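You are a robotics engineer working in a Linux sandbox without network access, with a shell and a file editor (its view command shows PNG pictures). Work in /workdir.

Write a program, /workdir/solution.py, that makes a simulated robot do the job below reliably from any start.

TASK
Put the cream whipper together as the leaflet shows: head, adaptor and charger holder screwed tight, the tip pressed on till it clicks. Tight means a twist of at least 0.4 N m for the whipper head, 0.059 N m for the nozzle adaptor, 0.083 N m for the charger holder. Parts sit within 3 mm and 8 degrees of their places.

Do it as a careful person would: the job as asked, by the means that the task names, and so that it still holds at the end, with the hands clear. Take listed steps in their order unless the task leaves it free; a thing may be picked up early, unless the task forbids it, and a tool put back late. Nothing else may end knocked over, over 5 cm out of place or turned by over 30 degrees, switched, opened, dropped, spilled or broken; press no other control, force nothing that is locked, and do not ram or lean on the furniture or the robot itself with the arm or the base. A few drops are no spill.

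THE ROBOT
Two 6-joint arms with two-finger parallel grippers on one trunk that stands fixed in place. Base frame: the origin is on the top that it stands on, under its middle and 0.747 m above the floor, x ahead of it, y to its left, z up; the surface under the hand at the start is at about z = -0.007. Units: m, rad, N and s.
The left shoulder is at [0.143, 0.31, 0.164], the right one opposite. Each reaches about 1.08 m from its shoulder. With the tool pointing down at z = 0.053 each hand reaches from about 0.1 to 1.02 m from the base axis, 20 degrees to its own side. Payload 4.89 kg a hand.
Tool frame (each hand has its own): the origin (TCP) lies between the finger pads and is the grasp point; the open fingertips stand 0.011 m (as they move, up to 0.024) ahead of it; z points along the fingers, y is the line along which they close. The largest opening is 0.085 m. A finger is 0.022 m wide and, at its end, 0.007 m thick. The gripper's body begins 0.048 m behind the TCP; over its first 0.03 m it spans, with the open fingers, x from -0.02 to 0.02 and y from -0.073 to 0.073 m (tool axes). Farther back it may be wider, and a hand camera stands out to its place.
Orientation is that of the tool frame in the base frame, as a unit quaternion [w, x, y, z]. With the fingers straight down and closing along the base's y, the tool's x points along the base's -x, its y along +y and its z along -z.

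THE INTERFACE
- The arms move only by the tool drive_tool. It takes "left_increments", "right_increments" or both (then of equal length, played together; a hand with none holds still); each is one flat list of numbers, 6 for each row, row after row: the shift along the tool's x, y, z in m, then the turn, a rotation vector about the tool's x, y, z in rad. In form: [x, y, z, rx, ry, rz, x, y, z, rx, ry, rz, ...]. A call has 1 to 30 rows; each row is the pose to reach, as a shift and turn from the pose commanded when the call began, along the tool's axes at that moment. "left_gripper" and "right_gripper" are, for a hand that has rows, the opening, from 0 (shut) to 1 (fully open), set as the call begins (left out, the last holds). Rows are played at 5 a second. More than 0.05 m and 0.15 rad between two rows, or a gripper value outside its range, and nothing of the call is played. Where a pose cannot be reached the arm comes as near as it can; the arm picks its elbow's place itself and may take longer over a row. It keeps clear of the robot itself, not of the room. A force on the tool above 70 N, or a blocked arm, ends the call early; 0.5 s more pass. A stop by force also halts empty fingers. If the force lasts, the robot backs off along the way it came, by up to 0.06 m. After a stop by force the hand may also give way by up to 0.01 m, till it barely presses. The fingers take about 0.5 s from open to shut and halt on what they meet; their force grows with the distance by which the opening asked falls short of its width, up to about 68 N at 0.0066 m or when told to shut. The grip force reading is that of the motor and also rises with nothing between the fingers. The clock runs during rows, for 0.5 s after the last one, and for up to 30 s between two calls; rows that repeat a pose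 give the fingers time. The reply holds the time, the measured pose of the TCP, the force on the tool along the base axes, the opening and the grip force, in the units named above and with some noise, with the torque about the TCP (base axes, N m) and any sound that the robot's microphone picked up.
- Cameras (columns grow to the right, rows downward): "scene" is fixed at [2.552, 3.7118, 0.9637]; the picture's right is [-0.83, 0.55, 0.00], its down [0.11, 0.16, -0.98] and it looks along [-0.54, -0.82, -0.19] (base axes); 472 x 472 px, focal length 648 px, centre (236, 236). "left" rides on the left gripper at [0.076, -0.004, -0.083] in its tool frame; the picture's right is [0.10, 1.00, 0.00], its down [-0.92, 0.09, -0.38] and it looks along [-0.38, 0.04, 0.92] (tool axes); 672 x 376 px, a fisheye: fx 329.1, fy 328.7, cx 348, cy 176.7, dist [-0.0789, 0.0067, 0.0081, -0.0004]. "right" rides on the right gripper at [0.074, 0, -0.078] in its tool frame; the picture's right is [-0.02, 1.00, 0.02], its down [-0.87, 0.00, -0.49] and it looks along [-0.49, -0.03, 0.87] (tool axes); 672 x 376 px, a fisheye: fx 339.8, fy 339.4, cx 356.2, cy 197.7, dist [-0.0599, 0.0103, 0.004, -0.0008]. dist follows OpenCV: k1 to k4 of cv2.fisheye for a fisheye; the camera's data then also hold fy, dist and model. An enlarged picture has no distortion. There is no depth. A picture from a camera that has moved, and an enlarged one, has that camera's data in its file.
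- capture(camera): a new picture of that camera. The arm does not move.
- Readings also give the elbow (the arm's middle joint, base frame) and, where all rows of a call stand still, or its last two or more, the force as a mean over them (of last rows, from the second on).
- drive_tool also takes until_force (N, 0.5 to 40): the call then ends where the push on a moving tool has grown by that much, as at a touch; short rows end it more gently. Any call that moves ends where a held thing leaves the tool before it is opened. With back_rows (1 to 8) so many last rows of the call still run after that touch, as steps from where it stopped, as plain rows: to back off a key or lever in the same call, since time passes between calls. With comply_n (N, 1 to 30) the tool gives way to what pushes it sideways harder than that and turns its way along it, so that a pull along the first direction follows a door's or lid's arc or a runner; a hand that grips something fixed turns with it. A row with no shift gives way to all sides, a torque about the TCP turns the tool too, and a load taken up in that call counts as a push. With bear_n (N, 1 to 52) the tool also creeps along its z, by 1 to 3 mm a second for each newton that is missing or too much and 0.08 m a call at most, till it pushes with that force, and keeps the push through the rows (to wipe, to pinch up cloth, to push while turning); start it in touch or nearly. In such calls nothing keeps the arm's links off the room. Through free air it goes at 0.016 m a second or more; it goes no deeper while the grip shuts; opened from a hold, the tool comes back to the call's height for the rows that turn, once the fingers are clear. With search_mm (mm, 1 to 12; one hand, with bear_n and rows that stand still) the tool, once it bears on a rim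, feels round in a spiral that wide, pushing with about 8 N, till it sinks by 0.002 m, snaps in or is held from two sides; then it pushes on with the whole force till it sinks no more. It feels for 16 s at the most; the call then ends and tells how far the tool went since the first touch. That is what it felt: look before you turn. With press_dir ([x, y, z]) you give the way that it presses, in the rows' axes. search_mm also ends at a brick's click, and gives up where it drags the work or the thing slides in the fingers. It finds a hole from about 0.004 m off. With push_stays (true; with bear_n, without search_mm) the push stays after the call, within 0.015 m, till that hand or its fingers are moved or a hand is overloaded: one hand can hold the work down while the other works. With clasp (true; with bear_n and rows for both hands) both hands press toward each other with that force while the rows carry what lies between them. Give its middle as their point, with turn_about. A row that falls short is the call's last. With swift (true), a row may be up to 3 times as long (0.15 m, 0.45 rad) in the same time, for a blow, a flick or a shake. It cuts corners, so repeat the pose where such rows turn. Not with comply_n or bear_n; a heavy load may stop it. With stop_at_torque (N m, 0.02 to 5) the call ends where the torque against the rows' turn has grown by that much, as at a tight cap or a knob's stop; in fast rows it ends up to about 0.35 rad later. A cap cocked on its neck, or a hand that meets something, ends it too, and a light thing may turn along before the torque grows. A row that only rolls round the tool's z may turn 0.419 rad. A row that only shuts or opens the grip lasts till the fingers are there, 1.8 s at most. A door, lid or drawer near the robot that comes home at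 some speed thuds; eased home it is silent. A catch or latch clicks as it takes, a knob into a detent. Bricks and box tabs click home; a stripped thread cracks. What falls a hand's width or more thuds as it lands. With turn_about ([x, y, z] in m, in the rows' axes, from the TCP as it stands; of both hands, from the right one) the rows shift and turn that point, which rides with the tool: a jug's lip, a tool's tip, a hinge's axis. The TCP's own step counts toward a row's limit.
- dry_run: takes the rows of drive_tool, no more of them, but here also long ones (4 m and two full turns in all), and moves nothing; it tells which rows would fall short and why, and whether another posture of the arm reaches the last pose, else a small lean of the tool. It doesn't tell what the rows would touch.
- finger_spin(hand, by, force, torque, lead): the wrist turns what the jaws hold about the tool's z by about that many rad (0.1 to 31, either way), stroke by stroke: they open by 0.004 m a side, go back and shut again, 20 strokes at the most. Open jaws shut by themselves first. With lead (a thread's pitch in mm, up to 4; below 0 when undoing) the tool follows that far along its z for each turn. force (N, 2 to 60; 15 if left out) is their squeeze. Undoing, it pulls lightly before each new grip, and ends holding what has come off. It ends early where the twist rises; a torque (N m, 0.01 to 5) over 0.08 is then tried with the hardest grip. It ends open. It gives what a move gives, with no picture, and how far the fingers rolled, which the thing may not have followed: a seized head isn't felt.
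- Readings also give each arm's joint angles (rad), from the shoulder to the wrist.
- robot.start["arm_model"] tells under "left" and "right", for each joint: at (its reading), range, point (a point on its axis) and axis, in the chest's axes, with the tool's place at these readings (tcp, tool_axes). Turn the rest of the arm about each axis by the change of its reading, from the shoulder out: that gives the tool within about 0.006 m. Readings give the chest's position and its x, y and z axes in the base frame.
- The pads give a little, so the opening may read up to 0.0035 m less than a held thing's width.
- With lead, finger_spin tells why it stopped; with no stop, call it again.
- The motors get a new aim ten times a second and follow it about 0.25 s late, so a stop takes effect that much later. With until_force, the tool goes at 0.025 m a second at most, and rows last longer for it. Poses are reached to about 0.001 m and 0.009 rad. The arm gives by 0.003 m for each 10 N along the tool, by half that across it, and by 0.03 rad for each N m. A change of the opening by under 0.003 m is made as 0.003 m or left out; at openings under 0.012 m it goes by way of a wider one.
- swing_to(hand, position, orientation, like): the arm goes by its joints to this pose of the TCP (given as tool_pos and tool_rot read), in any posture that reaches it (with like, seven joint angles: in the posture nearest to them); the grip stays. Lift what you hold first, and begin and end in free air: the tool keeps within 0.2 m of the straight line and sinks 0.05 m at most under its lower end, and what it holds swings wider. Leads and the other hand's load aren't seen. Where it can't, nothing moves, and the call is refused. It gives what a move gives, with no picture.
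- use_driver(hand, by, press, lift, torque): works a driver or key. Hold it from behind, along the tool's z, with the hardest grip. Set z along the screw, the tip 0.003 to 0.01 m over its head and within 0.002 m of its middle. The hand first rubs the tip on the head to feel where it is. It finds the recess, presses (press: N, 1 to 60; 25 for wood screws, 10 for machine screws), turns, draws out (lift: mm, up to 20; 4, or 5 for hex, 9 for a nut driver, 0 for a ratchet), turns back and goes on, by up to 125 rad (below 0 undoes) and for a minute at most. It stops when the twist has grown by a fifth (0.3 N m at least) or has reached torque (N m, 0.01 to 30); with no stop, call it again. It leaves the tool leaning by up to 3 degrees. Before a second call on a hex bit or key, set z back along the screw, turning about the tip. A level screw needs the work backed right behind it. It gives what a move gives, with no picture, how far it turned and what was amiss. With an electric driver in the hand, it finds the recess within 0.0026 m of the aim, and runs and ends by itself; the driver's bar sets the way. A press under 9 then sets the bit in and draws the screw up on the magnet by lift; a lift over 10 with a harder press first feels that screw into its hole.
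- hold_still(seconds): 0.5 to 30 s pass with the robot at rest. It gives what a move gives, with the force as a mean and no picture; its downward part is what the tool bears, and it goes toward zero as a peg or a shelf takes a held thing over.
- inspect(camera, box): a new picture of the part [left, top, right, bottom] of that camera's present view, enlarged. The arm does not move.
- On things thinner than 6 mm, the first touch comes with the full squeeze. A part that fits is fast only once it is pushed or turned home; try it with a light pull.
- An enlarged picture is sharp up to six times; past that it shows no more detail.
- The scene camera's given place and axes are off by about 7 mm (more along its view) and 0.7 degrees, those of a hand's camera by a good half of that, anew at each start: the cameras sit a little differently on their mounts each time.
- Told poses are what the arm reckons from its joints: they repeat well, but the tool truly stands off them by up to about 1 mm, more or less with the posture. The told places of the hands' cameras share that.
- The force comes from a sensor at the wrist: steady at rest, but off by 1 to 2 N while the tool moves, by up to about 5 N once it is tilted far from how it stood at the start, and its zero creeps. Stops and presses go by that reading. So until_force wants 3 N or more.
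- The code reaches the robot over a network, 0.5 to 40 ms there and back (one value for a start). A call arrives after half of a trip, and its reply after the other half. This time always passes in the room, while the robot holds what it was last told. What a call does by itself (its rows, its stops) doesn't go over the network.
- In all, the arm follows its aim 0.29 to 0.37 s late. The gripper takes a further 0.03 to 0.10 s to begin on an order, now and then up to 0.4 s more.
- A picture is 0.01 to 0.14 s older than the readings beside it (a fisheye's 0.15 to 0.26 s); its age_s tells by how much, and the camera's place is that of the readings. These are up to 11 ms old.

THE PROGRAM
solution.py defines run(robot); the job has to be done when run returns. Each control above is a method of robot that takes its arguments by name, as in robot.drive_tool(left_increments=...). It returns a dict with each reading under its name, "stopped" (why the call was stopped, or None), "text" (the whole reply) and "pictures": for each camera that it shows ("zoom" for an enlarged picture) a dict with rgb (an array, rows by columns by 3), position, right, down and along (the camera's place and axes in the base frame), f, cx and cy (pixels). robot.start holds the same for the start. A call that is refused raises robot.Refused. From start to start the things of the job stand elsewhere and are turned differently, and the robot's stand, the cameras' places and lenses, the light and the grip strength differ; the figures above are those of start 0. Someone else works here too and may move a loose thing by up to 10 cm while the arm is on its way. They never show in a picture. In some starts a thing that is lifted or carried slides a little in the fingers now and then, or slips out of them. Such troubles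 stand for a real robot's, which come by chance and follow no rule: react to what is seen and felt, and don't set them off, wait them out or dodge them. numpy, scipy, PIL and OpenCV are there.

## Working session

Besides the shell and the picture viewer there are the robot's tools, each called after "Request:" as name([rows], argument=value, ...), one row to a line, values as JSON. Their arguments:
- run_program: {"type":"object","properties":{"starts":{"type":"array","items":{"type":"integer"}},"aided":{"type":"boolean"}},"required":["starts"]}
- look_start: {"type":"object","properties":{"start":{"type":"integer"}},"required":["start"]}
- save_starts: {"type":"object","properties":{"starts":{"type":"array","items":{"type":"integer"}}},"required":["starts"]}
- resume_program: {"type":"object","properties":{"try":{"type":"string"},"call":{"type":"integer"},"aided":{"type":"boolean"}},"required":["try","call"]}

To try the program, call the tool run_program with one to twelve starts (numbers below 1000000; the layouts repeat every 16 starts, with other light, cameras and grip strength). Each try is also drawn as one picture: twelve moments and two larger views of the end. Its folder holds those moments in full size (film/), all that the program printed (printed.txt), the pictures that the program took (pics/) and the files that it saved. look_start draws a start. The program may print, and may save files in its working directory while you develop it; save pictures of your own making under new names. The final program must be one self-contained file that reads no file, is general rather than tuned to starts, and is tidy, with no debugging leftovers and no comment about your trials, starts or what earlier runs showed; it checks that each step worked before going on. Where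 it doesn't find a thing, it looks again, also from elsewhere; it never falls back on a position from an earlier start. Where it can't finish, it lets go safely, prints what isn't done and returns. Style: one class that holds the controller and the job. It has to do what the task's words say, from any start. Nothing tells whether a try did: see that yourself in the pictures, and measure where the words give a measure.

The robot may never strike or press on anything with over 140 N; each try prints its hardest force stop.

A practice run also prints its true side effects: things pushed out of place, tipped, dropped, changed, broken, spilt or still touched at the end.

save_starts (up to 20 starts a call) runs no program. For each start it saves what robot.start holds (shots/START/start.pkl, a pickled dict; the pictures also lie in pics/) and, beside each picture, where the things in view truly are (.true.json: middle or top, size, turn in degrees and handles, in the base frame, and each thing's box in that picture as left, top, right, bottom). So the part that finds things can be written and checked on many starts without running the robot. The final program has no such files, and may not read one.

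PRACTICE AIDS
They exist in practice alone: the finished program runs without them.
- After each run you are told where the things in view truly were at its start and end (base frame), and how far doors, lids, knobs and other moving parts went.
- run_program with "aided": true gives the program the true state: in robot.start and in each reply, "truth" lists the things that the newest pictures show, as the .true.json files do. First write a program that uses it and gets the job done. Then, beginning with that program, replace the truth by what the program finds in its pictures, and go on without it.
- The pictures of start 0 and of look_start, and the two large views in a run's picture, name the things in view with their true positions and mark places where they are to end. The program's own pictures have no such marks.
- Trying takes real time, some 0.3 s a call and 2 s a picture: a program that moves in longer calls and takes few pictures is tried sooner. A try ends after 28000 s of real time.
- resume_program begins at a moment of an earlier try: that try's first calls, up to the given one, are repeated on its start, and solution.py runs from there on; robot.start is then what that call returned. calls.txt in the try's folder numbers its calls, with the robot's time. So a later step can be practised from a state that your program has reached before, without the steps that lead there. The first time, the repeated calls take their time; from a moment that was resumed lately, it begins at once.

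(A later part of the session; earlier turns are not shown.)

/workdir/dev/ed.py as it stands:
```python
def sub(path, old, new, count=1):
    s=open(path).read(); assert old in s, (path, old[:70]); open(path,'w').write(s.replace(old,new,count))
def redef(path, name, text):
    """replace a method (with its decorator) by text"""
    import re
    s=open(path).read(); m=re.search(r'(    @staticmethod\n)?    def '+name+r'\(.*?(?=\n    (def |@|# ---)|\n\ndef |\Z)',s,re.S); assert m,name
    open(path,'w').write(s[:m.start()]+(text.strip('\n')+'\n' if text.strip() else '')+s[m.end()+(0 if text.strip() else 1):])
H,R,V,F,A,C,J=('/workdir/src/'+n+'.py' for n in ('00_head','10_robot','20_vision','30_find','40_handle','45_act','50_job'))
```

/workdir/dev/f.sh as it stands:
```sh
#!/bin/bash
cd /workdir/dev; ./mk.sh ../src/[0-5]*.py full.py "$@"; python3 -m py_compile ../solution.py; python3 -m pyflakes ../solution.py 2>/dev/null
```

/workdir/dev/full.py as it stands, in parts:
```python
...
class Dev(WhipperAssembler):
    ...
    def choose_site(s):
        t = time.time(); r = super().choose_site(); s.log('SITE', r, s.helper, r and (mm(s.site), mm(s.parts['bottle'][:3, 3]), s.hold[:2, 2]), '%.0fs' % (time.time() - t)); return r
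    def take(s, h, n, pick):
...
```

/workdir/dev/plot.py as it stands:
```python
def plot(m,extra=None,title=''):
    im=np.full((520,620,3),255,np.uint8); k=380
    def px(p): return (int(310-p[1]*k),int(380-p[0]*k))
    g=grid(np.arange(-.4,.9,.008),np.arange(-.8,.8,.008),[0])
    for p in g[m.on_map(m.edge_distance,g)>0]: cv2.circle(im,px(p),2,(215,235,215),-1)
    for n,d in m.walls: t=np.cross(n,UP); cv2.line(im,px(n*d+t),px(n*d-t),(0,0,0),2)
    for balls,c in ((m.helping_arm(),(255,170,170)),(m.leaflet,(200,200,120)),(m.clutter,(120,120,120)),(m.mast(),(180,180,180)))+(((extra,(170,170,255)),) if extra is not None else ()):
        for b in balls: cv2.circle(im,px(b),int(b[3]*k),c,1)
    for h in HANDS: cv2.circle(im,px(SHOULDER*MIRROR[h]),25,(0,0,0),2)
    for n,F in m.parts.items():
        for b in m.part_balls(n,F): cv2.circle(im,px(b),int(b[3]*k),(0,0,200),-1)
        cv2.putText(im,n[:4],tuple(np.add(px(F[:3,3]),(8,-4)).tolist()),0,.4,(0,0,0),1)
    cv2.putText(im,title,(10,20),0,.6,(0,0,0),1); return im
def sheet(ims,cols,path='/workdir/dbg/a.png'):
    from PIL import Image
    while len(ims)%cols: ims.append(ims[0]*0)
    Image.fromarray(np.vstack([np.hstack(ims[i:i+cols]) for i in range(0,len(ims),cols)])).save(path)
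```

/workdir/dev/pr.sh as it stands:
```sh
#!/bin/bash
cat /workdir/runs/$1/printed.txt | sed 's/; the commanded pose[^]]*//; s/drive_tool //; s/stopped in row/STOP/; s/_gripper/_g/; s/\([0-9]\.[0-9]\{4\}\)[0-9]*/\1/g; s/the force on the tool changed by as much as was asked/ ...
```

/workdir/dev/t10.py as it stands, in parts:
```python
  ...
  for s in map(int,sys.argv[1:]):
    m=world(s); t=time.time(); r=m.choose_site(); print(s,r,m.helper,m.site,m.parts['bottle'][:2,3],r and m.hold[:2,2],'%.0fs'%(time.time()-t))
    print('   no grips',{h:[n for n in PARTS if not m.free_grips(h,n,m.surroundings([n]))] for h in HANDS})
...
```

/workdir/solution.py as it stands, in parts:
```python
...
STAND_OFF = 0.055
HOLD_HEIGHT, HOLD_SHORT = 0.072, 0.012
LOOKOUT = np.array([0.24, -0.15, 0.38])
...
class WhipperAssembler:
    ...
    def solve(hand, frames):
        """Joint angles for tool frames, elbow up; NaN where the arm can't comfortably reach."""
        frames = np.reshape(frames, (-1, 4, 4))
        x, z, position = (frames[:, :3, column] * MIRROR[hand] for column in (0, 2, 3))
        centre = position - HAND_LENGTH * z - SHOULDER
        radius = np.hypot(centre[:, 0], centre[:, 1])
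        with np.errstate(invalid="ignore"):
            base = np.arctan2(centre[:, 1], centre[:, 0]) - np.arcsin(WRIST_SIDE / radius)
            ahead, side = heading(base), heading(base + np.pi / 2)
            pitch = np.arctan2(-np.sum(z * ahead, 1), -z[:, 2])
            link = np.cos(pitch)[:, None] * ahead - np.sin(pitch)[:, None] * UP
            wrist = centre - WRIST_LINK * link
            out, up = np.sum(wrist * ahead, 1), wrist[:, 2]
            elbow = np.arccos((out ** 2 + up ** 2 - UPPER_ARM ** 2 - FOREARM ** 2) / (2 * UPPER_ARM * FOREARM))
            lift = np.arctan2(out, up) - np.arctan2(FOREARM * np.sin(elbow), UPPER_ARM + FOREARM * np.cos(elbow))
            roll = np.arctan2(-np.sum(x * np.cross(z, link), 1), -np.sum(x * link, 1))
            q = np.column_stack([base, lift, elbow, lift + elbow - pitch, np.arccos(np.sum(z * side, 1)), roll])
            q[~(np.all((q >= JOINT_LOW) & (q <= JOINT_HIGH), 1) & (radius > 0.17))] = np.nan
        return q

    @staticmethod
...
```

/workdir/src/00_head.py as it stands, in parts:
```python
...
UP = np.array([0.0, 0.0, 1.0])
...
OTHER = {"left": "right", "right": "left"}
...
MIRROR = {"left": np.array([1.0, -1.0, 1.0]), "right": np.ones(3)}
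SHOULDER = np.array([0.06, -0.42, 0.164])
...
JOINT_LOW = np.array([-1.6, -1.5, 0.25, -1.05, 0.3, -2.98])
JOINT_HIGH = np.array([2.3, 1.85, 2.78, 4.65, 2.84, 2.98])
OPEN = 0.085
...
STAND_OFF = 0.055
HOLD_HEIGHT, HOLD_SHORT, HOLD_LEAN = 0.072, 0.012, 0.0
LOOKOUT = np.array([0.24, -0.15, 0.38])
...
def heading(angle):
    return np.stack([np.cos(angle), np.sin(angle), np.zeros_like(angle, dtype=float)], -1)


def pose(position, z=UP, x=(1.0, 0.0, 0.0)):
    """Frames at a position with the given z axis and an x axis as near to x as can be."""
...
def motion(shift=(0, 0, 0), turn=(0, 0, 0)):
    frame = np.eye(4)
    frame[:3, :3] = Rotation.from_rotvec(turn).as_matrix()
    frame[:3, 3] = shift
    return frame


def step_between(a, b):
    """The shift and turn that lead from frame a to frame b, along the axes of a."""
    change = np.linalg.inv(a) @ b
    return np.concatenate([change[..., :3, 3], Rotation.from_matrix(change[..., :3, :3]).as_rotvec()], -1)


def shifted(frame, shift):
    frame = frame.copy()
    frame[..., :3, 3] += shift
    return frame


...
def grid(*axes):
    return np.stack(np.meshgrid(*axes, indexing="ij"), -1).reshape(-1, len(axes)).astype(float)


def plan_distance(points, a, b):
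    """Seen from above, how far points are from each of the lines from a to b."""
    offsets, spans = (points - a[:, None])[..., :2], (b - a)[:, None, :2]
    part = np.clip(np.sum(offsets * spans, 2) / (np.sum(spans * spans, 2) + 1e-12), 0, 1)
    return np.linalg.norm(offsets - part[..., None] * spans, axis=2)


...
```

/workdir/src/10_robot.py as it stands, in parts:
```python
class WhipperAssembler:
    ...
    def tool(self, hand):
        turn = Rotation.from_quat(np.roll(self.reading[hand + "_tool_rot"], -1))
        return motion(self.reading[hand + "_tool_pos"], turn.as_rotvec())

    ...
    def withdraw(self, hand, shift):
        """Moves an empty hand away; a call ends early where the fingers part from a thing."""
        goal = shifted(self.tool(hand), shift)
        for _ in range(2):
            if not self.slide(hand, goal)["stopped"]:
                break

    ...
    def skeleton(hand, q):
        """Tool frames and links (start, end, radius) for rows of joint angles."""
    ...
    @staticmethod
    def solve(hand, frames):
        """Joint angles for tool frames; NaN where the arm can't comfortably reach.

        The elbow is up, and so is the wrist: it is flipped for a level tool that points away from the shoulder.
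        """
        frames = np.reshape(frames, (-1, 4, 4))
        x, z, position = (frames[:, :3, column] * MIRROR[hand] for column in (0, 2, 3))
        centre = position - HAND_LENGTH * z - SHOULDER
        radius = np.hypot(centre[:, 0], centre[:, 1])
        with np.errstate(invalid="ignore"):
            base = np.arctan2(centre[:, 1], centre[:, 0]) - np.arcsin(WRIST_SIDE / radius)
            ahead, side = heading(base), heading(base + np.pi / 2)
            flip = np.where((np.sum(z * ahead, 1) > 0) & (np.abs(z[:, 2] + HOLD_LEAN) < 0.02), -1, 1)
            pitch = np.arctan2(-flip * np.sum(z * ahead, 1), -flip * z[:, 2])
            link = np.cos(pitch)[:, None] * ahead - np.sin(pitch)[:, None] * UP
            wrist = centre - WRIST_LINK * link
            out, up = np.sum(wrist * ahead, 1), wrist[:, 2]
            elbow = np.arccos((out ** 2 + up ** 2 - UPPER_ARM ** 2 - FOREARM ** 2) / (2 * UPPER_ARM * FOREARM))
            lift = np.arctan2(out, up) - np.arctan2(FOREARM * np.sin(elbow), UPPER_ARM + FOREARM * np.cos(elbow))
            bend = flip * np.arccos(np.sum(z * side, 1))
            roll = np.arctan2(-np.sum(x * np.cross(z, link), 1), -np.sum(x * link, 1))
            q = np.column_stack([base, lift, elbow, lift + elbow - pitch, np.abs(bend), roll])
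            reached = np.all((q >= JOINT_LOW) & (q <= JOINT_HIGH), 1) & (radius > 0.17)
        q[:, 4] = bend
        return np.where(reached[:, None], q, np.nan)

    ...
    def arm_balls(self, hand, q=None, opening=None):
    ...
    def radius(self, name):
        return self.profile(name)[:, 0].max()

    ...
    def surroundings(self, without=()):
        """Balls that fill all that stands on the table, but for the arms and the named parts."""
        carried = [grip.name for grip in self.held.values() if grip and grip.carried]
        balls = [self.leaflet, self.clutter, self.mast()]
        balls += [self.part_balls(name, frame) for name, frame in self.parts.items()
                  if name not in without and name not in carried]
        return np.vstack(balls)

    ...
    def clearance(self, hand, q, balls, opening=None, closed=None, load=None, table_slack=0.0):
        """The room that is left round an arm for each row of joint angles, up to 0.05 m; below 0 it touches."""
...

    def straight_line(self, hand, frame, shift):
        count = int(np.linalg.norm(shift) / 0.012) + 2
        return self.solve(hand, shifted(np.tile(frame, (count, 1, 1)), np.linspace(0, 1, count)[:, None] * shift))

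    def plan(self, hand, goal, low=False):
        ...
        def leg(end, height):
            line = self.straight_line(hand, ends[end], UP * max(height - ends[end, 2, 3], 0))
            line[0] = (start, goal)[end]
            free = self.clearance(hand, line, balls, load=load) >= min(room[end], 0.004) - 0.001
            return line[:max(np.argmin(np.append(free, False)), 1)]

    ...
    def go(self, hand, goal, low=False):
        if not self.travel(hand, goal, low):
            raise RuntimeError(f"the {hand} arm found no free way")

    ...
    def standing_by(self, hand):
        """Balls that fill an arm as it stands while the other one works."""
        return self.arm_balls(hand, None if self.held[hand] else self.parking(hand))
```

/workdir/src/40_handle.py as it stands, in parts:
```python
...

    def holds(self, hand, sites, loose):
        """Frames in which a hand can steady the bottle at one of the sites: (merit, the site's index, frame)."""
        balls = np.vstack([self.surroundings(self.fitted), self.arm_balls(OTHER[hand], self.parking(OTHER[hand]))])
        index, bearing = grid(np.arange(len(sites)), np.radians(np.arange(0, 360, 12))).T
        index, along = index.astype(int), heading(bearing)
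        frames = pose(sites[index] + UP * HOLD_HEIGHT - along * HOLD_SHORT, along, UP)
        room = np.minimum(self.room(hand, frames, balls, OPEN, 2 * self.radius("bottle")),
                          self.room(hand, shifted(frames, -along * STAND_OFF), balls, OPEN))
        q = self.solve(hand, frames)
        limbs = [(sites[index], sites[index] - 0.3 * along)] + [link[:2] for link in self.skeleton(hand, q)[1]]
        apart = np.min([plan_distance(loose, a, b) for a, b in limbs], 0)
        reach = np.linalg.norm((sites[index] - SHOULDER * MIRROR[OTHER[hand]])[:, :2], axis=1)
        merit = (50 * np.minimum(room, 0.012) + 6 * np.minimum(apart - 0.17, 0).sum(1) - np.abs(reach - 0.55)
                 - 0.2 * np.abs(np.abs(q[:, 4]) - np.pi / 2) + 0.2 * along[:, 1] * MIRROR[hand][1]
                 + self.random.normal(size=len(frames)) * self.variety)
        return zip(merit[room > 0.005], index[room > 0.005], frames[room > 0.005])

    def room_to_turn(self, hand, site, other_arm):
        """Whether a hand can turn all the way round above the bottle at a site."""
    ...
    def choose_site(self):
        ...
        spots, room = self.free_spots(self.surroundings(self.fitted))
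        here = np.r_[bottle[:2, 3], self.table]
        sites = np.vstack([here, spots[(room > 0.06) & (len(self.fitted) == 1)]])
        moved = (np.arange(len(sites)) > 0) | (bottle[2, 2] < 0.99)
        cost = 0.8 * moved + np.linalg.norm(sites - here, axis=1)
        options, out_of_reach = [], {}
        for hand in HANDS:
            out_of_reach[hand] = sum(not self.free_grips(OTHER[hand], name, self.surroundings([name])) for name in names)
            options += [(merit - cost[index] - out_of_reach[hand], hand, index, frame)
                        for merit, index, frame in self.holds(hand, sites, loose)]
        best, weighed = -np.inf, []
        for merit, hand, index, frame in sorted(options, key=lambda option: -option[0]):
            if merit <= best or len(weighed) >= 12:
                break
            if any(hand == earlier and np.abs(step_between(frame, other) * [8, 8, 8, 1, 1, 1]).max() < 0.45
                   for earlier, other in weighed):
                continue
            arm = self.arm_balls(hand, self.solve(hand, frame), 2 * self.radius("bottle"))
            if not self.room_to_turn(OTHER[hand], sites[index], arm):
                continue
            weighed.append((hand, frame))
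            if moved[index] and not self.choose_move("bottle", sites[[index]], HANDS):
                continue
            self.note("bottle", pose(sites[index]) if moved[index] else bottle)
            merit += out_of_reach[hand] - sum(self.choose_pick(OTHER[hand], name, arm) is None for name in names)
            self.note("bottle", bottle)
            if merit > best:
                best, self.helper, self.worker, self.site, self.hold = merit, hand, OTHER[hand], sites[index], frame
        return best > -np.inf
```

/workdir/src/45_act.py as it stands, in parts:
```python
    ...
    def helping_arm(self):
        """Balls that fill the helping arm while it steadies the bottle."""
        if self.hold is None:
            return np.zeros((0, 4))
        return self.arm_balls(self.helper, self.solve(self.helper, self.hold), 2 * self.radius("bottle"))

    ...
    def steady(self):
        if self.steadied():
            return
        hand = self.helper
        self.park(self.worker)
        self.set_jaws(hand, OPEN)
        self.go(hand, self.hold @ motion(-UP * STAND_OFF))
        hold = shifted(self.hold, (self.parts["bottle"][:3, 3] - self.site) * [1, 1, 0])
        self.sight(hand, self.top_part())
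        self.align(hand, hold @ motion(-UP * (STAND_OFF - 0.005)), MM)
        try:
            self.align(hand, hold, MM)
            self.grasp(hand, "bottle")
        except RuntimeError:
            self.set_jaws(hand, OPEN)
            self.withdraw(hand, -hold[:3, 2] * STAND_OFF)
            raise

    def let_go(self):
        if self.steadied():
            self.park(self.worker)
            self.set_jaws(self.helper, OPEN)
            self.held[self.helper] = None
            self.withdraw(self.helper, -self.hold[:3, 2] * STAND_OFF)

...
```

View /workdir/dbg/a.png

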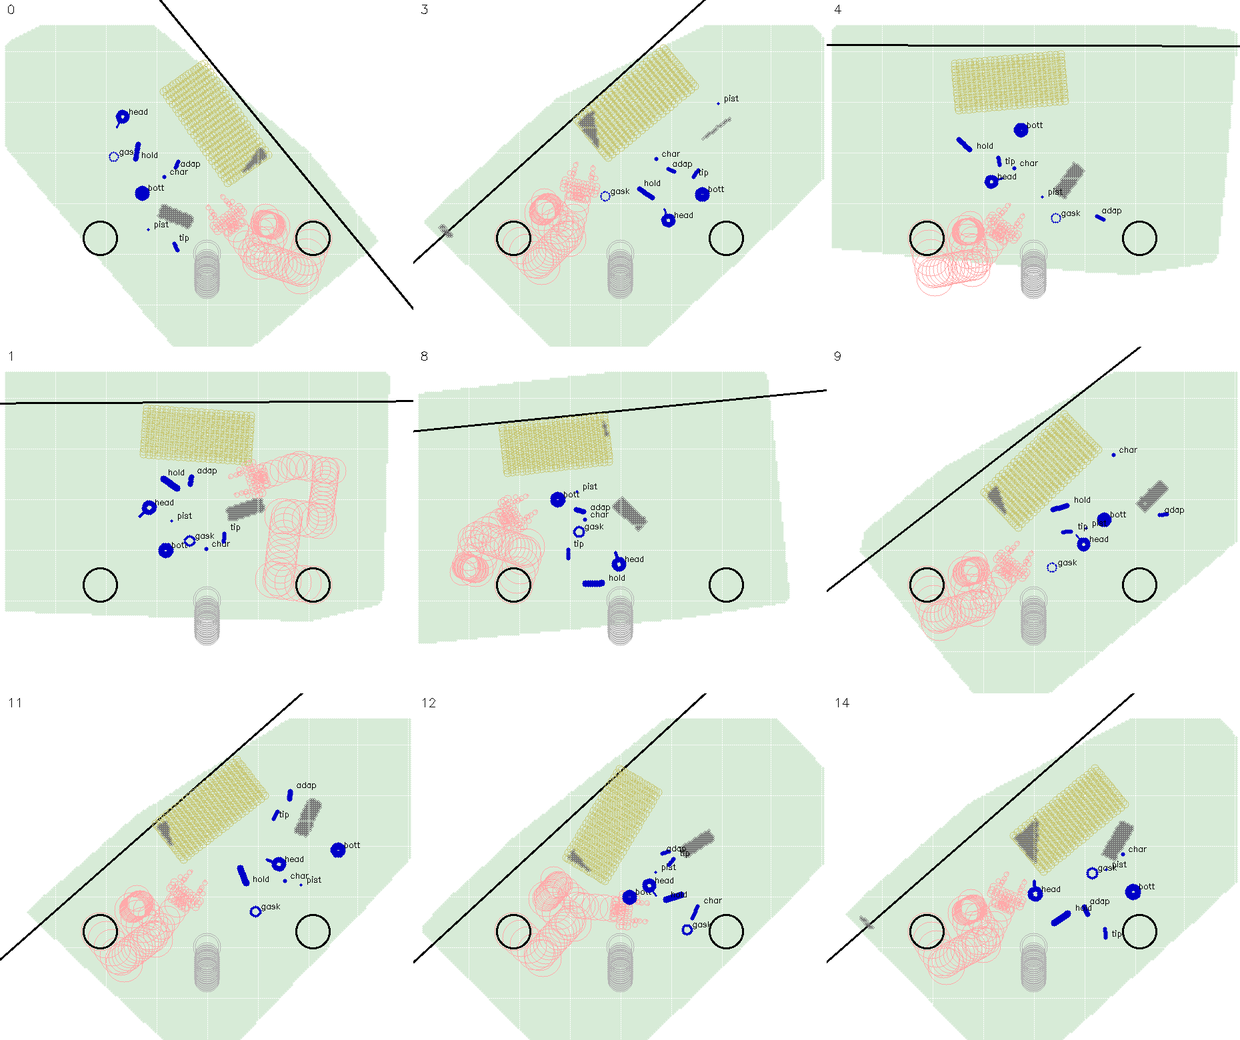

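```bash
cd /workdir/dev && python3 - <<'EOF'
exec(open('/workdir/dev/ed.py').read())
sub(H,'HOLD_HEIGHT, HOLD_SHORT, HOLD_LEAN = 0.072, 0.012, 0.0','HOLD_HEIGHT, HOLD_SHORT = 0.072, 0.012')
sub(R,'''    def solve(hand, frames):
        """Joint angles for tool frames; NaN where the arm can't comfortably reach.

        The elbow is up, and so is the wrist: it is flipped for a level tool that points away from the shoulder.
        """''','''    def solve(hand, frames, flip=1):
        """Joint angles for tool frames, with the wrist flipped if flip is -1; NaN where they are hard to reach."""''')
sub(R,'''            flip = np.where((np.sum(z * ahead, 1) > 0) & (np.abs(z[:, 2] + HOLD_LEAN) < 0.02), -1, 1)
''','')
sub(R,'''            bend = flip * np.arccos(np.sum(z * side, 1))
''','')
sub(R,'''np.abs(bend), roll])
            reached = np.all((q >= JOINT_LOW) & (q <= JOINT_HIGH), 1) & (radius > 0.17)
        q[:, 4] = bend
        return np.where(reached[:, None], q, np.nan)''','''np.arccos(np.sum(z * side, 1)), roll])
            q[~(np.all((q >= JOINT_LOW) & (q <= JOINT_HIGH), 1) & (radius > 0.17))] = np.nan
        q[:, 4] *= flip
        return q''')
redef(R,'straight_line','''
    def straight_line(self, hand, q, shift):
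        steps = np.linspace(0, 1, int(np.linalg.norm(shift) / 0.012) + 2)[1:, None] * shift
        frames = shifted(np.tile(self.skeleton(hand, q)[0], (len(steps), 1, 1)), steps)
        return np.vstack([q, self.solve(hand, frames, np.sign(q[4]))])
''')
sub(R,'''            line = self.straight_line(hand, ends[end], UP * max(height - ends[end, 2, 3], 0))
            line[0] = (start, goal)[end]
''','''            line = self.straight_line(hand, (start, goal)[end], UP * max(height - ends[end, 2, 3], 0))
''')
redef(A,'holds','''
    def holds(self, hand, sites, loose):
        """Postures in which an arm can steady the bottle at one of the sites: (merit, the site's index, joints)."""
        balls = np.vstack([self.surroundings(self.fitted), self.standing_by(OTHER[hand])])
        index, bearing, flip = grid(np.arange(len(sites)), np.radians(np.arange(0, 360, 12)), (1, -1)).T
        index, along = index.astype(int), heading(bearing)
        frames = pose(sites[index] + UP * HOLD_HEIGHT - along * HOLD_SHORT, along, UP)
        q, before = self.solve(hand, frames, flip), self.solve(hand, shifted(frames, -along * STAND_OFF), flip)
        room = np.minimum(self.clearance(hand, q, balls, OPEN, 2 * self.radius("bottle")),
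                          self.clearance(hand, before, balls, OPEN))
        index, along, q, room = (values[room > 0.006] for values in (index, along, q, room))
        limbs = [(sites[index], sites[index] - 0.3 * along)] + [link[:2] for link in self.skeleton(hand, q)[1]]
        apart = np.min([plan_distance(loose, a, b) for a, b in limbs], 0)
        reach = np.linalg.norm((sites[index] - SHOULDER * MIRROR[OTHER[hand]])[:, :2], axis=1)
        merit = (50 * np.minimum(room, 0.014) + 6 * np.minimum(apart - 0.17, 0).sum(1) - np.abs(reach - 0.55)
                 + 0.3 * np.abs(np.sin(q[:, 4])) + self.random.normal(size=len(q)) * self.variety)
        return zip(merit, index, q)
''')
sub(A,'''            options += [(merit - cost[index] - out_of_reach[hand], hand, index, frame)
                        for merit, index, frame in self.holds(hand, sites, loose)]''','''            options += [(merit - cost[index] - out_of_reach[hand], hand, index, q)
                        for merit, index, q in self.holds(hand, sites, loose)]''')
sub(A,'for merit, hand, index, frame in sorted','for merit, hand, index, q in sorted')
sub(A,'''            if any(hand == earlier and np.abs(step_between(frame, other) * [8, 8, 8, 1, 1, 1]).max() < 0.45
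                   for earlier, other in weighed):''','''            if any(hand == earlier and np.abs(q - other).max() < 0.3 for earlier, other in weighed):''')
sub(A,'arm = self.arm_balls(hand, self.solve(hand, frame), 2','arm = self.arm_balls(hand, q, 2')
sub(A,'weighed.append((hand, frame))','weighed.append((hand, q))')
sub(A,'OTHER[hand], sites[index], frame\n','OTHER[hand], sites[index], q\n')
sub(C,'self.arm_balls(self.helper, self.solve(self.helper, self.hold), 2','self.arm_balls(self.helper, self.hold, 2')
sub(C,'''        self.go(hand, self.hold @ motion(-UP * STAND_OFF))
        hold = shifted(self.hold, (self.parts["bottle"][:3, 3] - self.site) * [1, 1, 0])
''','''        hold = self.skeleton(hand, self.hold)[0][0]
        self.go(hand, self.straight_line(hand, self.hold, -hold[:3, 2] * STAND_OFF)[-1])
        hold = shifted(hold, (self.parts["bottle"][:3, 3] - self.site) * [1, 1, 0])
''')
sub(C,'self.withdraw(self.helper, -self.hold[:3, 2] * STAND_OFF)','self.withdraw(self.helper, -self.tool(self.helper)[:3, 2] * STAND_OFF)')
sub('/workdir/dev/full.py','s.hold[:2, 2]','s.hold.round(2)')
sub('/workdir/dev/t10.py','m.hold[:2,2]','m.hold')
EOF
./f.sh; python3 t10.py 0 14
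```

```text
0 True right [ 0.205 -0.035 -0.007] [0.237 0.254] [ 1.2397  0.4012  2.6458  1.4762 -2.1822 -0.    ] 5s
   no grips {'left': [], 'right': []}
    gasket 0/0 | head 0/0 | piston 45/45 | adaptor 15/75 | charger 0/0 | holder 30/60 | tip 15/105
14 True left [ 0.275  0.07  -0.008] [ 0.216 -0.394] [ 1.0679  0.4083  2.6338  1.4713 -2.2199 -0.    ] 7s
   no grips {'left': [], 'right': ['tip']}
    gasket 0/0 | head NONE | piston 45/45 | adaptor NONE | charger 0/0 | holder 15/75 | tip NONE
```

Request:
run_program(starts=[1,14], aided=true)

```text
start 1: the program ran to its end; ended at 1170 s after 614 calls; force stops 0; side effects: none; picture: runs/041_start1/film.png
truly, at the start (base frame, m): whipper bottle middle [0.195, 0.161, 0.063], turned 116.0 degrees; head gasket middle [0.233, 0.067, 0.002], turned -128.0 degrees; valve piston middle [0.311, 0.137, 0.009], turned -35.0 degrees; gas charger middle [0.202, 0.001, 0.03], turned 1.0 degrees; whipper head middle [0.356, 0.236, 0.019], turned 43.0 degrees; nozzle adaptor middle [0.471, 0.062, 0.008], turned 171.0 degrees; charger holder middle [0.459, 0.143, 0.011], turned -126.0 degrees; piping tip middle [0.246, -0.069, 0.006], turned 174.0 degrees; leaflet middle [0.646, 0.035, 0.126], turned -94.0 degrees; grey drying board middle [0.357, -0.152, 0.005], turned -72.0 degrees
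truly, at the end (base frame, m): whipper bottle middle [0.453, -0.111, 0.063], turned 152.0 degrees; head gasket middle [0.453, -0.112, 0.127], turned -90.0 degrees; valve piston middle [0.463, -0.098, 0.158], turned 2.0 degrees; gas charger middle [0.443, -0.124, 0.176], turned -62.0 degrees; whipper head middle [0.463, -0.119, 0.137], turned -127.0 degrees; nozzle adaptor middle [0.463, -0.098, 0.164], turned -109.0 degrees; charger holder middle [0.443, -0.124, 0.188], turned -157.0 degrees; piping tip middle [0.463, -0.098, 0.196], turned 42.0 degrees
388
#555    . L {'left_gripper': 0.0} [] (443.2 -123.5 224.0) F [0.8, 1.0, 1.8] M [0.01, -0.16, 0.0] w 0.0262
#556    . L {'by': 26, 'force': 15, 'torque': 0.1, 'lead': np.float64(2.156)} ['fingers rolled: 11.833', 'strokes: 6', 'stopped: the twist at the wrist rose to the torque asked for'] (443.8 -123.0 220.5) F [-0.3, 0.1, 0.6] M [-0.03, -0.06, -0.01] w 0.0395
#558    . L {'left_gripper': 0.0} [] (444.0 -122.9 220.7) F [-0.2, 0.8, 0.5] M [-0.06, -0.13, 0.0] w 0.0258
#564 TWIST holder 0.18 [0.0, 0.05, 0.1, 0.18, 0.21]
#565    . L {'left_gripper': 0.0} [] (443.7 -122.9 270.5) F [0.0, 0.1, -0.5] M [-0.02, -0.01, -0.02] w 0.0
#568    . L {'until_force': 4} ['stopped in row 6 (left hand): the force on the tool changed by as much as was asked'] (442.8 -123.2 250.2) F [-0.2, 0.1, 1.2] M [-0.01, -0.06, -0.01] w 0.0
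#570 HOME holder (3.7) ERR (0.2 -0.6 -1.2) tilt 0/0
#570 ===== add holder True sim 1085s real 1945s
#577 measure head [0.21, 0.21, 0.11] (-0.2 -0.6 -0.1) ERR (-0.4 -1.0 -0.5) yaw -0 tilt 0
#577 TAKE left tip lean -15 to axis 75
#581 sight left tip [0.42] (0.2 -0.6 0.0) ERR (-0.2 -0.3 -0.9) tilt 90/89
#585    . L {'until_force': 6} [] (262.3 -71.2 24.4) F [-0.4, 0.8, 1.1] M [-0.14, -0.08, 0.03] w 0.0293
#586    . L {'left_gripper': 0.0} [] (262.4 -71.3 24.5) F [0.0, 0.7, 0.8] M [-0.12, 0.0, 0.03] w 0.0167
#589 grip tip [0.31, 0.32] (-0.3 -0.4 0.4) 0.8deg ERR (0.2 -0.0 -0.7) tilt 90/89
#594 grip tip [0.27, 0.28] (-0.0 0.1 -0.1) 0.1deg ERR (-0.4 0.2 0.1) tilt 0/1
#597    . L {'until_force': 4} ['stopped in row 5 (left hand): the force on the tool changed by as much as was asked'] (478.3 -84.4 222.1) F [-0.2, 0.8, 0.6] M [-0.08, -0.05, 0.39] w 0.0167
#597 foot tip (0.6 -0.2 4.7)
#598    . L {'bear_n': 20, 'search_mm': 3} ['the left tool went since the first touch: [-0.0017, 0.0001, -0.0025]'] (476.5 -84.6 217.7) F [4.1, 3.4, 6.0] M [-0.02, -0.06, 0.23] w 0.0167
#598 foot tip (-0.7 -0.7 0.2)
#601    . L {'left_gripper': 0.0} [] (474.6 -85.9 265.6) F [-1.1, 2.0, -0.8] M [-0.11, 0.08, 0.33] w 0.0
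#604    . L {'until_force': 4} ['stopped in row 6 (left hand): the force on the tool changed by as much as was asked'] (462.8 -97.2 245.8) F [-1.1, 0.1, 2.1] M [-0.08, -0.11, 0.0] w 0.0
#605    . L {'bear_n': 50} ['heard: snap'] (463.2 -97.8 239.7) F [-6.9, 5.8, 50.1] M [0.04, 0.06, -0.02] w 0.0
#607 HOME tip (-2.4) ERR (-0.4 1.0 -2.3) tilt 0/0
#607 ===== add tip True sim 1156s real 2119s
#614 ===== clear_away True sim 1170s real 2141s
The whipper is put together.

start 14: the program ran to its end; ended at 284 s after 165 calls; force stops 0; side effects: none; picture: runs/041_start14/film.png
truly, at the start (base frame, m): whipper bottle middle [0.216, -0.394, 0.06], turned 61.0 degrees; head gasket middle [0.29, -0.233, -0.003], turned 30.0 degrees; valve piston middle [0.305, -0.288, 0.004], turned 162.0 degrees; gas charger middle [0.364, -0.353, 0.026], turned -49.0 degrees; whipper head middle [0.22, -0.007, 0.014], turned -84.0 degrees; nozzle adaptor middle [0.141, -0.208, 0.002], turned -158.0 degrees; charger holder middle [0.112, -0.109, 0.005], turned 123.0 degrees; piping tip middle [0.052, -0.285, 0.0], turned 5.0 degrees; grey drying board middle [0.419, -0.336, 0.0], turned -29.0 degrees; leaflet middle [0.494, -0.139, 0.12], turned -49.0 degrees
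truly, at the end (base frame, m): whipper bottle middle [0.274, 0.069, 0.06], turned 130.0 degrees; head gasket middle [0.29, -0.233, -0.003], turned 30.0 degrees; valve piston middle [0.305, -0.288, 0.004], turned 162.0 degrees; gas charger middle [0.364, -0.353, 0.026], turned -49.0 degrees; whipper head middle [0.22, -0.007, 0.014], turned -84.0 degrees; nozzle adaptor middle [0.141, -0.208, 0.002], turned -158.0 degrees; charger holder middle [0.112, -0.109, 0.005], turned 123.0 degrees; piping tip middle [0.052, -0.285, 0.0], turned 5.0 degrees
 {} ['left hand out of reach, approached as far as the arm can: row 1 (row 1: the arm would meet the other arm; short by 0.034 m and 0.105 rad)'] (76.9 -142.0 585.1) F [-2.7, -1.1, 0.6] M [-0.14, 0.23, 0.54] w 0.0852
#144 !! SETBACK RuntimeError('the left arm did not get through') follow<travel<go<steady<bring<add<persist
#147    . L {} ['left hand out of reach, approached as far as the arm can: row 1 (row 1: the arm would meet the other arm; short by 0.034 m and 0.105 rad)'] (76.9 -142.0 585.1) F [-2.6, -1.3, 0.7] M [-0.13, 0.22, 0.54] w 0.0852
#147 !! SETBACK RuntimeError('the left arm did not get through') follow<travel<go<steady<bring<add<persist
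#150    . L {} ['left hand out of reach, approached as far as the arm can: row 1 (row 1: the arm would meet the other arm; short by 0.034 m and 0.105 rad)'] (76.9 -142.0 585.1) F [-2.5, -1.1, 0.5] M [-0.13, 0.22, 0.53] w 0.0852
#150 !! SETBACK RuntimeError('the left arm did not get through') follow<travel<go<steady<bring<add<persist
#153    . L {} ['left hand out of reach, approached as far as the arm can: row 1 (row 1: the arm would meet the other arm; short by 0.034 m and 0.105 rad)'] (76.9 -142.0 585.1) F [-2.5, -1.5, 0.7] M [-0.13, 0.22, 0.51] w 0.0852
#153 !! SETBACK RuntimeError('the left arm did not get through') follow<travel<go<steady<bring<add<persist
#156    . L {} ['left hand out of reach, approached as far as the arm can: row 1 (row 1: the arm would meet the other arm; short by 0.034 m and 0.105 rad)'] (76.9 -142.0 585.1) F [-2.5, -1.4, 0.6] M [-0.15, 0.2, 0.51] w 0.0852
#156 !! SETBACK RuntimeError('the left arm did not get through') follow<travel<go<steady<bring<add<persist
#159    . L {} ['left hand out of reach, approached as far as the arm can: row 1 (row 1: the arm would meet the other arm; short by 0.034 m and 0.105 rad)'] (76.9 -142.0 585.1) F [-2.8, -1.4, 0.8] M [-0.13, 0.22, 0.56] w 0.0852
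#159 !! SETBACK RuntimeError('the left arm did not get through') follow<travel<go<steady<bring<add<persist
#162    . L {} ['left hand out of reach, approached as far as the arm can: row 1 (row 1: the arm would meet the other arm; short by 0.034 m and 0.105 rad)'] (76.9 -142.0 585.1) F [-2.5, -1.4, 0.8] M [-0.12, 0.21, 0.51] w 0.0852
#162 !! SETBACK RuntimeError('the left arm did not get through') follow<travel<go<steady<bring<add<persist
#162 ===== add gasket False sim 277s real 263s
#165 ===== clear_away True sim 284s real 268s
Not done: gasket, head, piston, adaptor, charger, holder, tip not fitted.
```

```bash
cd /workdir; dev/pr.sh 041_start1 200 | grep -v "_g': 0.0} \[\]\|until_force': 6} \[\]" | head -130; ls -l --time-style=full-iso runs/041_start1/p000* runs/041_start14/p000* | cut -c30- | head
```

```text
#45    . L {'until_force': 4} ['STOP 10: force'] (343.5 -0.2 21.1) F [-0.7,0.6,1.4] M [-0.06,-0.06,0.0] w 0.0
#46 table (-3.5) ([-0.003,0.129],'scale 1.074')
#53 examine gasket (232.3 68.6 -3.5) True [0.49,0.22,0.21,0.21,0.53] ERR (0.8 0.3 -0.6) tilt 0/0 scale 1.078
#60 examine piston (311.9 137.9 -3.5) True [0.32,0.18,0.14,0.14,0.35] ERR (-0.4 -0.2 -0.8) tilt 0/0 
#67 examine adaptor (468.0 62.2 -3.5) True [0.24,0.25,0.24,0.19,0.31] ERR (0.2 0.9 -3.0) tilt 87/90 
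#74 examine charger (201.0 1.3 -3.5) True [0.28,0.12,0.06,0.07,0.31] ERR (0.3 -0.3 -0.7) tilt 0/0 
#81 examine bottle (195.5 160.0 -3.5) True [0.48,0.11,0.1,0.11,0.5] ERR (-0.4 0.2 -0.8) tilt 0/0 
#88 examine holder (106.8 351.1 -3.5) False [0.1,0.1,0.1,0.1,0.12]  
#96 examine holder (141.8 -408.8 -3.5) False [0.03,0.02,0.03,0.07,0.08]  
#105 examine holder (130.3 -349.6 -3.5) False [0.1,0.1,0.1,0.1,0.1]  
#114 examine holder (61.1 341.4 -3.5) False [0.05,0.06,0.05,0.05,0.09]  
#140 examine holder (149.0 -330.9 -3.5) False [0.11,0.08,0.06,0.06,0.12]  
#149 examine holder (45.3 336.2 -3.5) False [0.06,0.05,0.05,0.05,0.06]  
#158 examine holder (441.1 118.3 -3.5) True [0.19,0.25,0.25,0.19,0.31] ERR (1.2 1.3 -4.4) tilt 90/90 
#165 examine tip (244.1 -69.2 -3.5) True [0.36,0.36,0.17,0.17,0.42] ERR (-0.3 0.3 -0.9) tilt 90/89 
#172 examine head (364.1 228.2 -3.5) True [0.35,0.15,0.35,0.15,0.36] ERR (-0.1 0.4 -0.5) yaw 0 tilt 0 
#172 ===== survey True sim 308s real 278s
#172 SITE True right ('(450.0 -105.0 -3.5)','(194.6 161.2 -3.5)',array([-0.13, 0.64, 1.96, 1.03, 0.45, 0.  ])) 8s
#172 RELOCATE bottle
#172 TAKE left bottle lean 0 to axis 0
#176 sight left bottle [0.6] (0.3 -0.1 0.0) ERR (-0.1 0.2 -0.8) tilt 0/0
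#183 grip bottle [0.58,0.58] (-0.2 0.3 -0.2) 0.1deg ERR (0.9 -0.5 -1.1) tilt 0/0
#186 grip bottle [0.55,0.56] (0.1 0.2 0.0) 0.1deg ERR (1.0 0.3 -1.2) tilt 0/0
#188    . L {'until_force': 4} ['STOP 8: force'] (450.4 -105.3 98.8) F [0.4,0.0,-6.1] M [-0.01,0.0,0.0] w 0.0604
#197 examine bottle (450.4 -104.8 -3.5) True [0.46,0.38,0.38,0.38,0.49] ERR (-0.2 -0.4 -0.8) tilt 0/0 
#204 sight right bottle [0.69] (-0.5 1.5 0.0) ERR (-0.7 1.2 -0.8) tilt 0/0
#216 measure bottle [0.38] (0.2 -1.4 0.4) ERR (-0.5 -0.2 -0.4) tilt 0/0
#216 TAKE left gasket lean 0 to axis 0
#221 sight left gasket [0.7] (0.2 -0.7 0.0) ERR (1.0 -0.3 -0.6) tilt 0/0
#229 grip gasket [0.53,0.54] (1.7 0.0 -1.6) 0.7deg ERR (-0.9 0.9 0.3) tilt 1/0
#232 grip gasket [0.57,0.58] (0.7 -0.1 -0.8) 0.9deg ERR (-1.0 0.8 1.3) tilt 1/1
#234    . L {'until_force': 4} ['STOP 5: force'] (452.0 -106.2 153.3) F [-0.3,0.0,0.0] M [-0.05,-0.02,-0.02] w 0.0209
#234 foot gasket (0.2 -0.6 1.3)
#234 foot gasket (0.2 -0.6 1.3)
#234 !! SETBACK RuntimeError('the gasket did not go on') set_on<bring<add<persist
#238    . L {'until_force': 4} [] (235.2 66.8 24.7) F [-0.1,-0.2,0.4] M [0.01,-0.01,-0.01] w 0.0209
#248 examine gasket (233.5 68.9 -3.5) True [0.5,0.16,0.17,0.17,0.5] ERR (0.2 0.0 -0.5) tilt 0/0 scale 1.078
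#255 measure bottle [0.41] (0.3 -0.4 -0.0) ERR (-0.2 0.3 -0.4) tilt 0/0
#255 TAKE left gasket lean 0 to axis 0
#259 sight left gasket [0.7] (0.1 -1.0 0.0) ERR (0.3 -1.0 -0.5) tilt 0/0
#266 grip gasket [0.52,0.53] (1.5 0.0 -1.7) 0.6deg ERR (-0.1 0.6 0.5) tilt 1/0
#269 grip gasket [0.59,0.59] (0.8 -0.1 -1.0) 0.9deg ERR (-0.6 1.8 1.4) tilt 1/1
#273    . L {'until_force': 4} ['STOP 5: force'] (450.8 -106.9 152.7) F [1.0,-0.6,-0.6] M [-0.01,0.01,0.02] w 0.0209
#273 foot gasket (0.0 0.3 2.0)
#274    . L {'bear_n': 20,'search_mm': 3} ['the left tool went since the first touch: [-0.0005,0.0013,-0.0055]','STOP 8: it sank and bears again,or is held from two sides'] (450.5 -105.6 146.8) F [0.0
#274 foot gasket (-0.1 1.5 -3.9)
#280    . L {'until_force': 4} ['STOP 6: force'] (450.9 -105.7 156.0) F [-0.1,0.0,1.7] M [0.01,-0.06,0.0] w 0.0323
#281    . L {'bear_n': 50} [] (451.2 -105.8 154.3) F [-6.8,10.4,51.0] M [0.11,0.34,0.02] w 0.0331
#282    . L {} ['STOP 2: the held thing left the tool'] (450.1 -105.3 171.3) F [-0.1,-0.1,0.1] M [0.01,-0.01,-0.02] w 0.0323
#284 HOME gasket (-1.1) ERR (-0.2 0.3 -1.7) tilt 0/0
#284 ===== add gasket True sim 497s real 543s
#291 measure bottle [0.47] (0.6 -0.8 0.7) ERR (0.4 -0.4 0.3) tilt 0/0
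#291 TAKE left head lean 0 to axis 0
#296 sight left head [0.54] (0.2 -0.7 0.0) ERR (0.1 -0.3 -0.5) yaw 0 tilt 0
#303 grip head [0.58,0.58] (0.1 0.1 0.0) 0.0deg ERR (0.1 -0.0 -1.0) yaw 0 tilt 0
#306 grip head [0.57,0.57] (-0.0 0.1 0.0) 0.1deg ERR (0.7 -0.0 -0.3) yaw -0 tilt 0
#308    . L {'until_force': 4} ['STOP 9: force'] (450.3 -106.6 148.3) F [-0.2,-0.7,1.1] M [0.14,-0.04,-0.02] w 0.0585
#308 foot head (0.3 -0.2 -3.7)
#308 foot head (0.3 -0.2 -3.7)
#309    . L {'stop_at_torque': 0.3} [] (450.1 -106.5 146.8) F [0.4,0.1,-0.2] M [0.0,-0.06,0.01] w 0.0585
#325    . L {'stop_at_torque': 0.3} [] (450.7 -106.7 146.8) F [-0.8,-2.2,0.1] M [-0.15,0.25,0.03] w 0.0585
#326    . L {'stop_at_torque': 0.3} [] (450.2 -106.3 145.7) F [-2.9,-0.4,0.5] M [-0.23,0.08,-0.01] w 0.0585
#336    . L {'stop_at_torque': 0.3} [] (449.7 -106.5 144.8) F [-0.6,-1.2,7.8] M [0.3,0.25,0.01] w 0.0585
#337    . L {'stop_at_torque': 0.3} [] (449.8 -105.7 144.0) F [1.0,1.6,0.3] M [-0.48,0.38,-0.04] w 0.0585
#350    . L {'stop_at_torque': 0.3} ['STOP 27: torque'] (450.0 -106.1 142.2) F [-0.9,1.8,0.9] M [-0.43,0.02,-0.74] w 0.0581
#366 TWIST head 0.71 [0.0,0.18,0.52,0.71,0.97]
#373 measure head [0.4,0.17,0.4] (1.2 -0.3 0.8) ERR (0.3 0.3 -0.8) yaw -0 tilt 0
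#374 HOME head (-1.3) ERR (0.3 0.3 -0.8) yaw -0 tilt 0
#374 ===== add head True sim 670s real 891s
#381 measure head [0.35,0.16,0.19] (-0.2 -0.3 -0.8) ERR (0.1 -0.0 -1.5) yaw 1 tilt 0
#381 TAKE left piston lean 0 to axis 0
#386 sight left piston [0.45] (0.8 -0.2 0.0) ERR (0.3 -0.4 -0.8) tilt 0/0
#393 grip piston [0.45,0.45] (0.2 -0.5 -0.7) 1.6deg ERR (-0.1 0.1 -0.7) tilt 2/2
#396 grip piston [0.48,0.48] (0.1 -0.1 -0.0) 0.1deg ERR (0.4 0.6 -0.5) tilt 0/1
#398    . L {'until_force': 4} ['STOP 8: force'] (461.6 -92.7 186.8) F [0.3,-0.3,0.3] M [-0.09,-0.09,0.0] w 0.0122
#398 foot piston (-0.1 0.1 0.4)
#398 foot piston (-0.1 0.1 0.4)
#404    . L {'until_force': 4} ['STOP 6: force'] (461.6 -92.6 193.7) F [-0.3,0.2,0.9] M [-0.05,-0.02,-0.01] w 0.0
#405    . L {'bear_n': 50} [] (461.4 -92.7 192.9) F [-6.2,6.7,50.2] M [0.16,0.13,-0.13] w 0.0
#407 HOME piston (-1.5) ERR (-0.4 0.6 -1.4) tilt 0/0
#407 ===== add piston True sim 714s real 999s
#414 measure head [0.3,0.3,0.3] (0.5 -1.4 0.3) ERR (0.6 -0.4 -0.2) yaw 1 tilt 0
#414 TAKE left adaptor lean 12 to axis 75
#419 sight left adaptor [0.35] (0.1 -0.7 0.0) ERR (0.4 0.4 -3.0) tilt 87/90
#426 grip adaptor [0.42,0.42] (-0.3 0.3 0.6) 4.0deg ERR (0.5 0.0 -2.1) tilt 91/94
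#430 grip adaptor [0.38,0.38] (-0.1 0.1 0.2) 0.3deg ERR (1.2 -1.4 0.4) tilt 0/3
#436    . L {'until_force': 4} ['STOP 5: force'] (445.4 -80.9 197.6) F [-1.8,1.1,1.1] M [0.07,-0.15,0.07] w 0.0205
#436 foot adaptor (0.2 -0.3 20.4)
#437    . L {'bear_n': 10,'search_mm': 3} ['the left tool went since the first touch: [0.0028,-0.0006,-0.0208]','STOP 8: it sank and bears again,or is held from two sides'] (448.1 -81.6 176.4) F [-2.0
#437 foot adaptor (3.2 -1.1 -0.5)
#446    . L {'by': 26,'force': 15,'torque': 0.1,'lead': np.float64(2.156)} ['fingers rolled: 16.842','strokes: 7','stopped: the twist at the wrist rose to the torque asked for'] (462.7 -93.8 183.4) F 
#454 TWIST adaptor 0.21 [-0.01,0.04,0.03,0.2,0.38]
#458    . L {'until_force': 4} ['STOP 6: force'] (461.1 -93.9 207.8) F [-0.2,0.4,0.8] M [-0.04,-0.01,-0.01] w 0.0
#460 HOME adaptor (-0.6) ERR (-2.0 1.3 -1.3) tilt 0/0
#460 ===== add adaptor True sim 853s real 1350s
#467 measure head [0.28,0.28,0.11] (0.8 -1.0 0.0) ERR (0.1 0.1 -0.2) yaw -0 tilt 0
#467 TAKE left charger lean 0 to axis 0
#472 sight left charger [0.44] (0.1 -0.5 0.0) ERR (0.4 -0.7 -0.7) tilt 0/0
#479 grip charger [0.51,0.52] (0.4 -0.2 0.2) 1.3deg ERR (0.5 -0.6 -0.8) tilt 1/0
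#482 grip charger [0.31,0.32] (0.3 0.1 1.7) 0.7deg ERR (-0.0 -0.3 -0.4) tilt 1/1
#484    . L {'until_force': 4} ['STOP 9: force'] (442.8 -122.8 207.0) F [0.0,0.2,1.0] M [-0.02,-0.01,0.0] w 0.0175
#484 foot charger (0.3 -0.4 1.3)
#484 foot charger (0.3 -0.4 1.3)
#491    . L {'until_force': 4} ['STOP 6: force'] (443.1 -122.8 232.4) F [-0.1,-0.2,1.5] M [-0.01,-0.02,-0.01] w 0.0
#492    . L {'bear_n': 10} [] (443.6 -122.7 232.4) F [-0.1,-0.4,10.5] M [0.02,0.02,-0.02] w 0.0
#494 HOME charger (-0.4) ERR (-1.0 0.7 -1.1) tilt 0/1
#494 ===== add charger True sim 899s real 1469s
#501 measure head [0.23,0.08,0.23] (0.3 -1.4 0.0) ERR (0.4 -0.3 -0.2) yaw 0 tilt 0
#501 TAKE left holder lean -0 to axis 90
#506 sight left holder [0.28]  
#506 !! SETBACK RuntimeError('the holder is no longer where it was') sight<take<bring<add<persist
#514 examine holder (460.2 144.3 -3.5) True [0.32,0.25,0.32,0.25,0.34] ERR (0.1 -0.5 -1.2) tilt 90/90 
#521 measure head [0.24,0.24,0.25] (-0.4 0.1 -0.2) ERR (-0.1 -0.2 -0.4) yaw -0 tilt 0
#521 TAKE left holder lean -15 to axis 75
#525 sight left holder [0.23] (0.0 -1.0 0.0) ERR (-0.1 -1.4 -1.2) tilt 90/90
#532 grip holder [0.31,0.3] (0.9 -0.3 2.7) 3.3deg ERR (-0.8 -0.3 -1.6) tilt 87/90
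#536 grip holder [0.22,0.23] (-0.3 -0.0 0.1) 0.1deg ERR (0.7 -0.6 -1.1) tilt 0/3
#539    . L {'until_force': 4} ['STOP 16: force'] (430.5 -117.9 247.8) F [-1.0,0.6,0.0] M [0.06,-0.08,-0.02] w 0.0262
#539 foot holder (0.8 0.8 31.3)
#540    . L {'bear_n': 10,'search_mm': 3} ['the left tool went since the first touch: [-0.0001,-0.0013,-0.0026]'] (430.5 -119.6 217.2) F [-0.9,3.3,6.0] M [0.18,-0.42,-0.01] w 0.0262
#540 foot holder (1.3 0.1 0.8)
#556    . L {'by': 26,'force': 15,'torque': 0.1,'lead': np.float64(2.156)} ['fingers rolled: 11.833','strokes: 6','stopped: the twist at the wrist rose to the torque asked for'] (443.8 -123.0 220.5) F
#564 TWIST holder 0.18 [0.0,0.05,0.1,0.18,0.21]
#568    . L {'until_force': 4} ['STOP 6: force'] (442.8 -123.2 250.2) F [-0.2,0.1,1.2] M [-0.01,-0.06,-0.01] w 0.0
#570 HOME holder (3.7) ERR (0.2 -0.6 -1.2) tilt 0/0
#570 ===== add holder True sim 1085s real 1945s
#577 measure head [0.21,0.21,0.11] (-0.2 -0.6 -0.1) ERR (-0.4 -1.0 -0.5) yaw -0 tilt 0
#577 TAKE left tip lean -15 to axis 75
#581 sight left tip [0.42] (0.2 -0.6 0.0) ERR (-0.2 -0.3 -0.9) tilt 90/89
#589 grip tip [0.31,0.32] (-0.3 -0.4 0.4) 0.8deg ERR (0.2 -0.0 -0.7) tilt 90/89
25 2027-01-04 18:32:48.129299882 +0000 runs/041_start1/p0006_calibrate_.pkl
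57 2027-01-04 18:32:48.853080739 +0000 runs/041_start1/p0007_calibrate_.pkl
96 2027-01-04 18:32:49.381560487 +0000 runs/041_start14/p0006_calibrate_.pkl
22 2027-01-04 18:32:50.092924965 +0000 runs/041_start14/p0007_calibrate_.pkl
```

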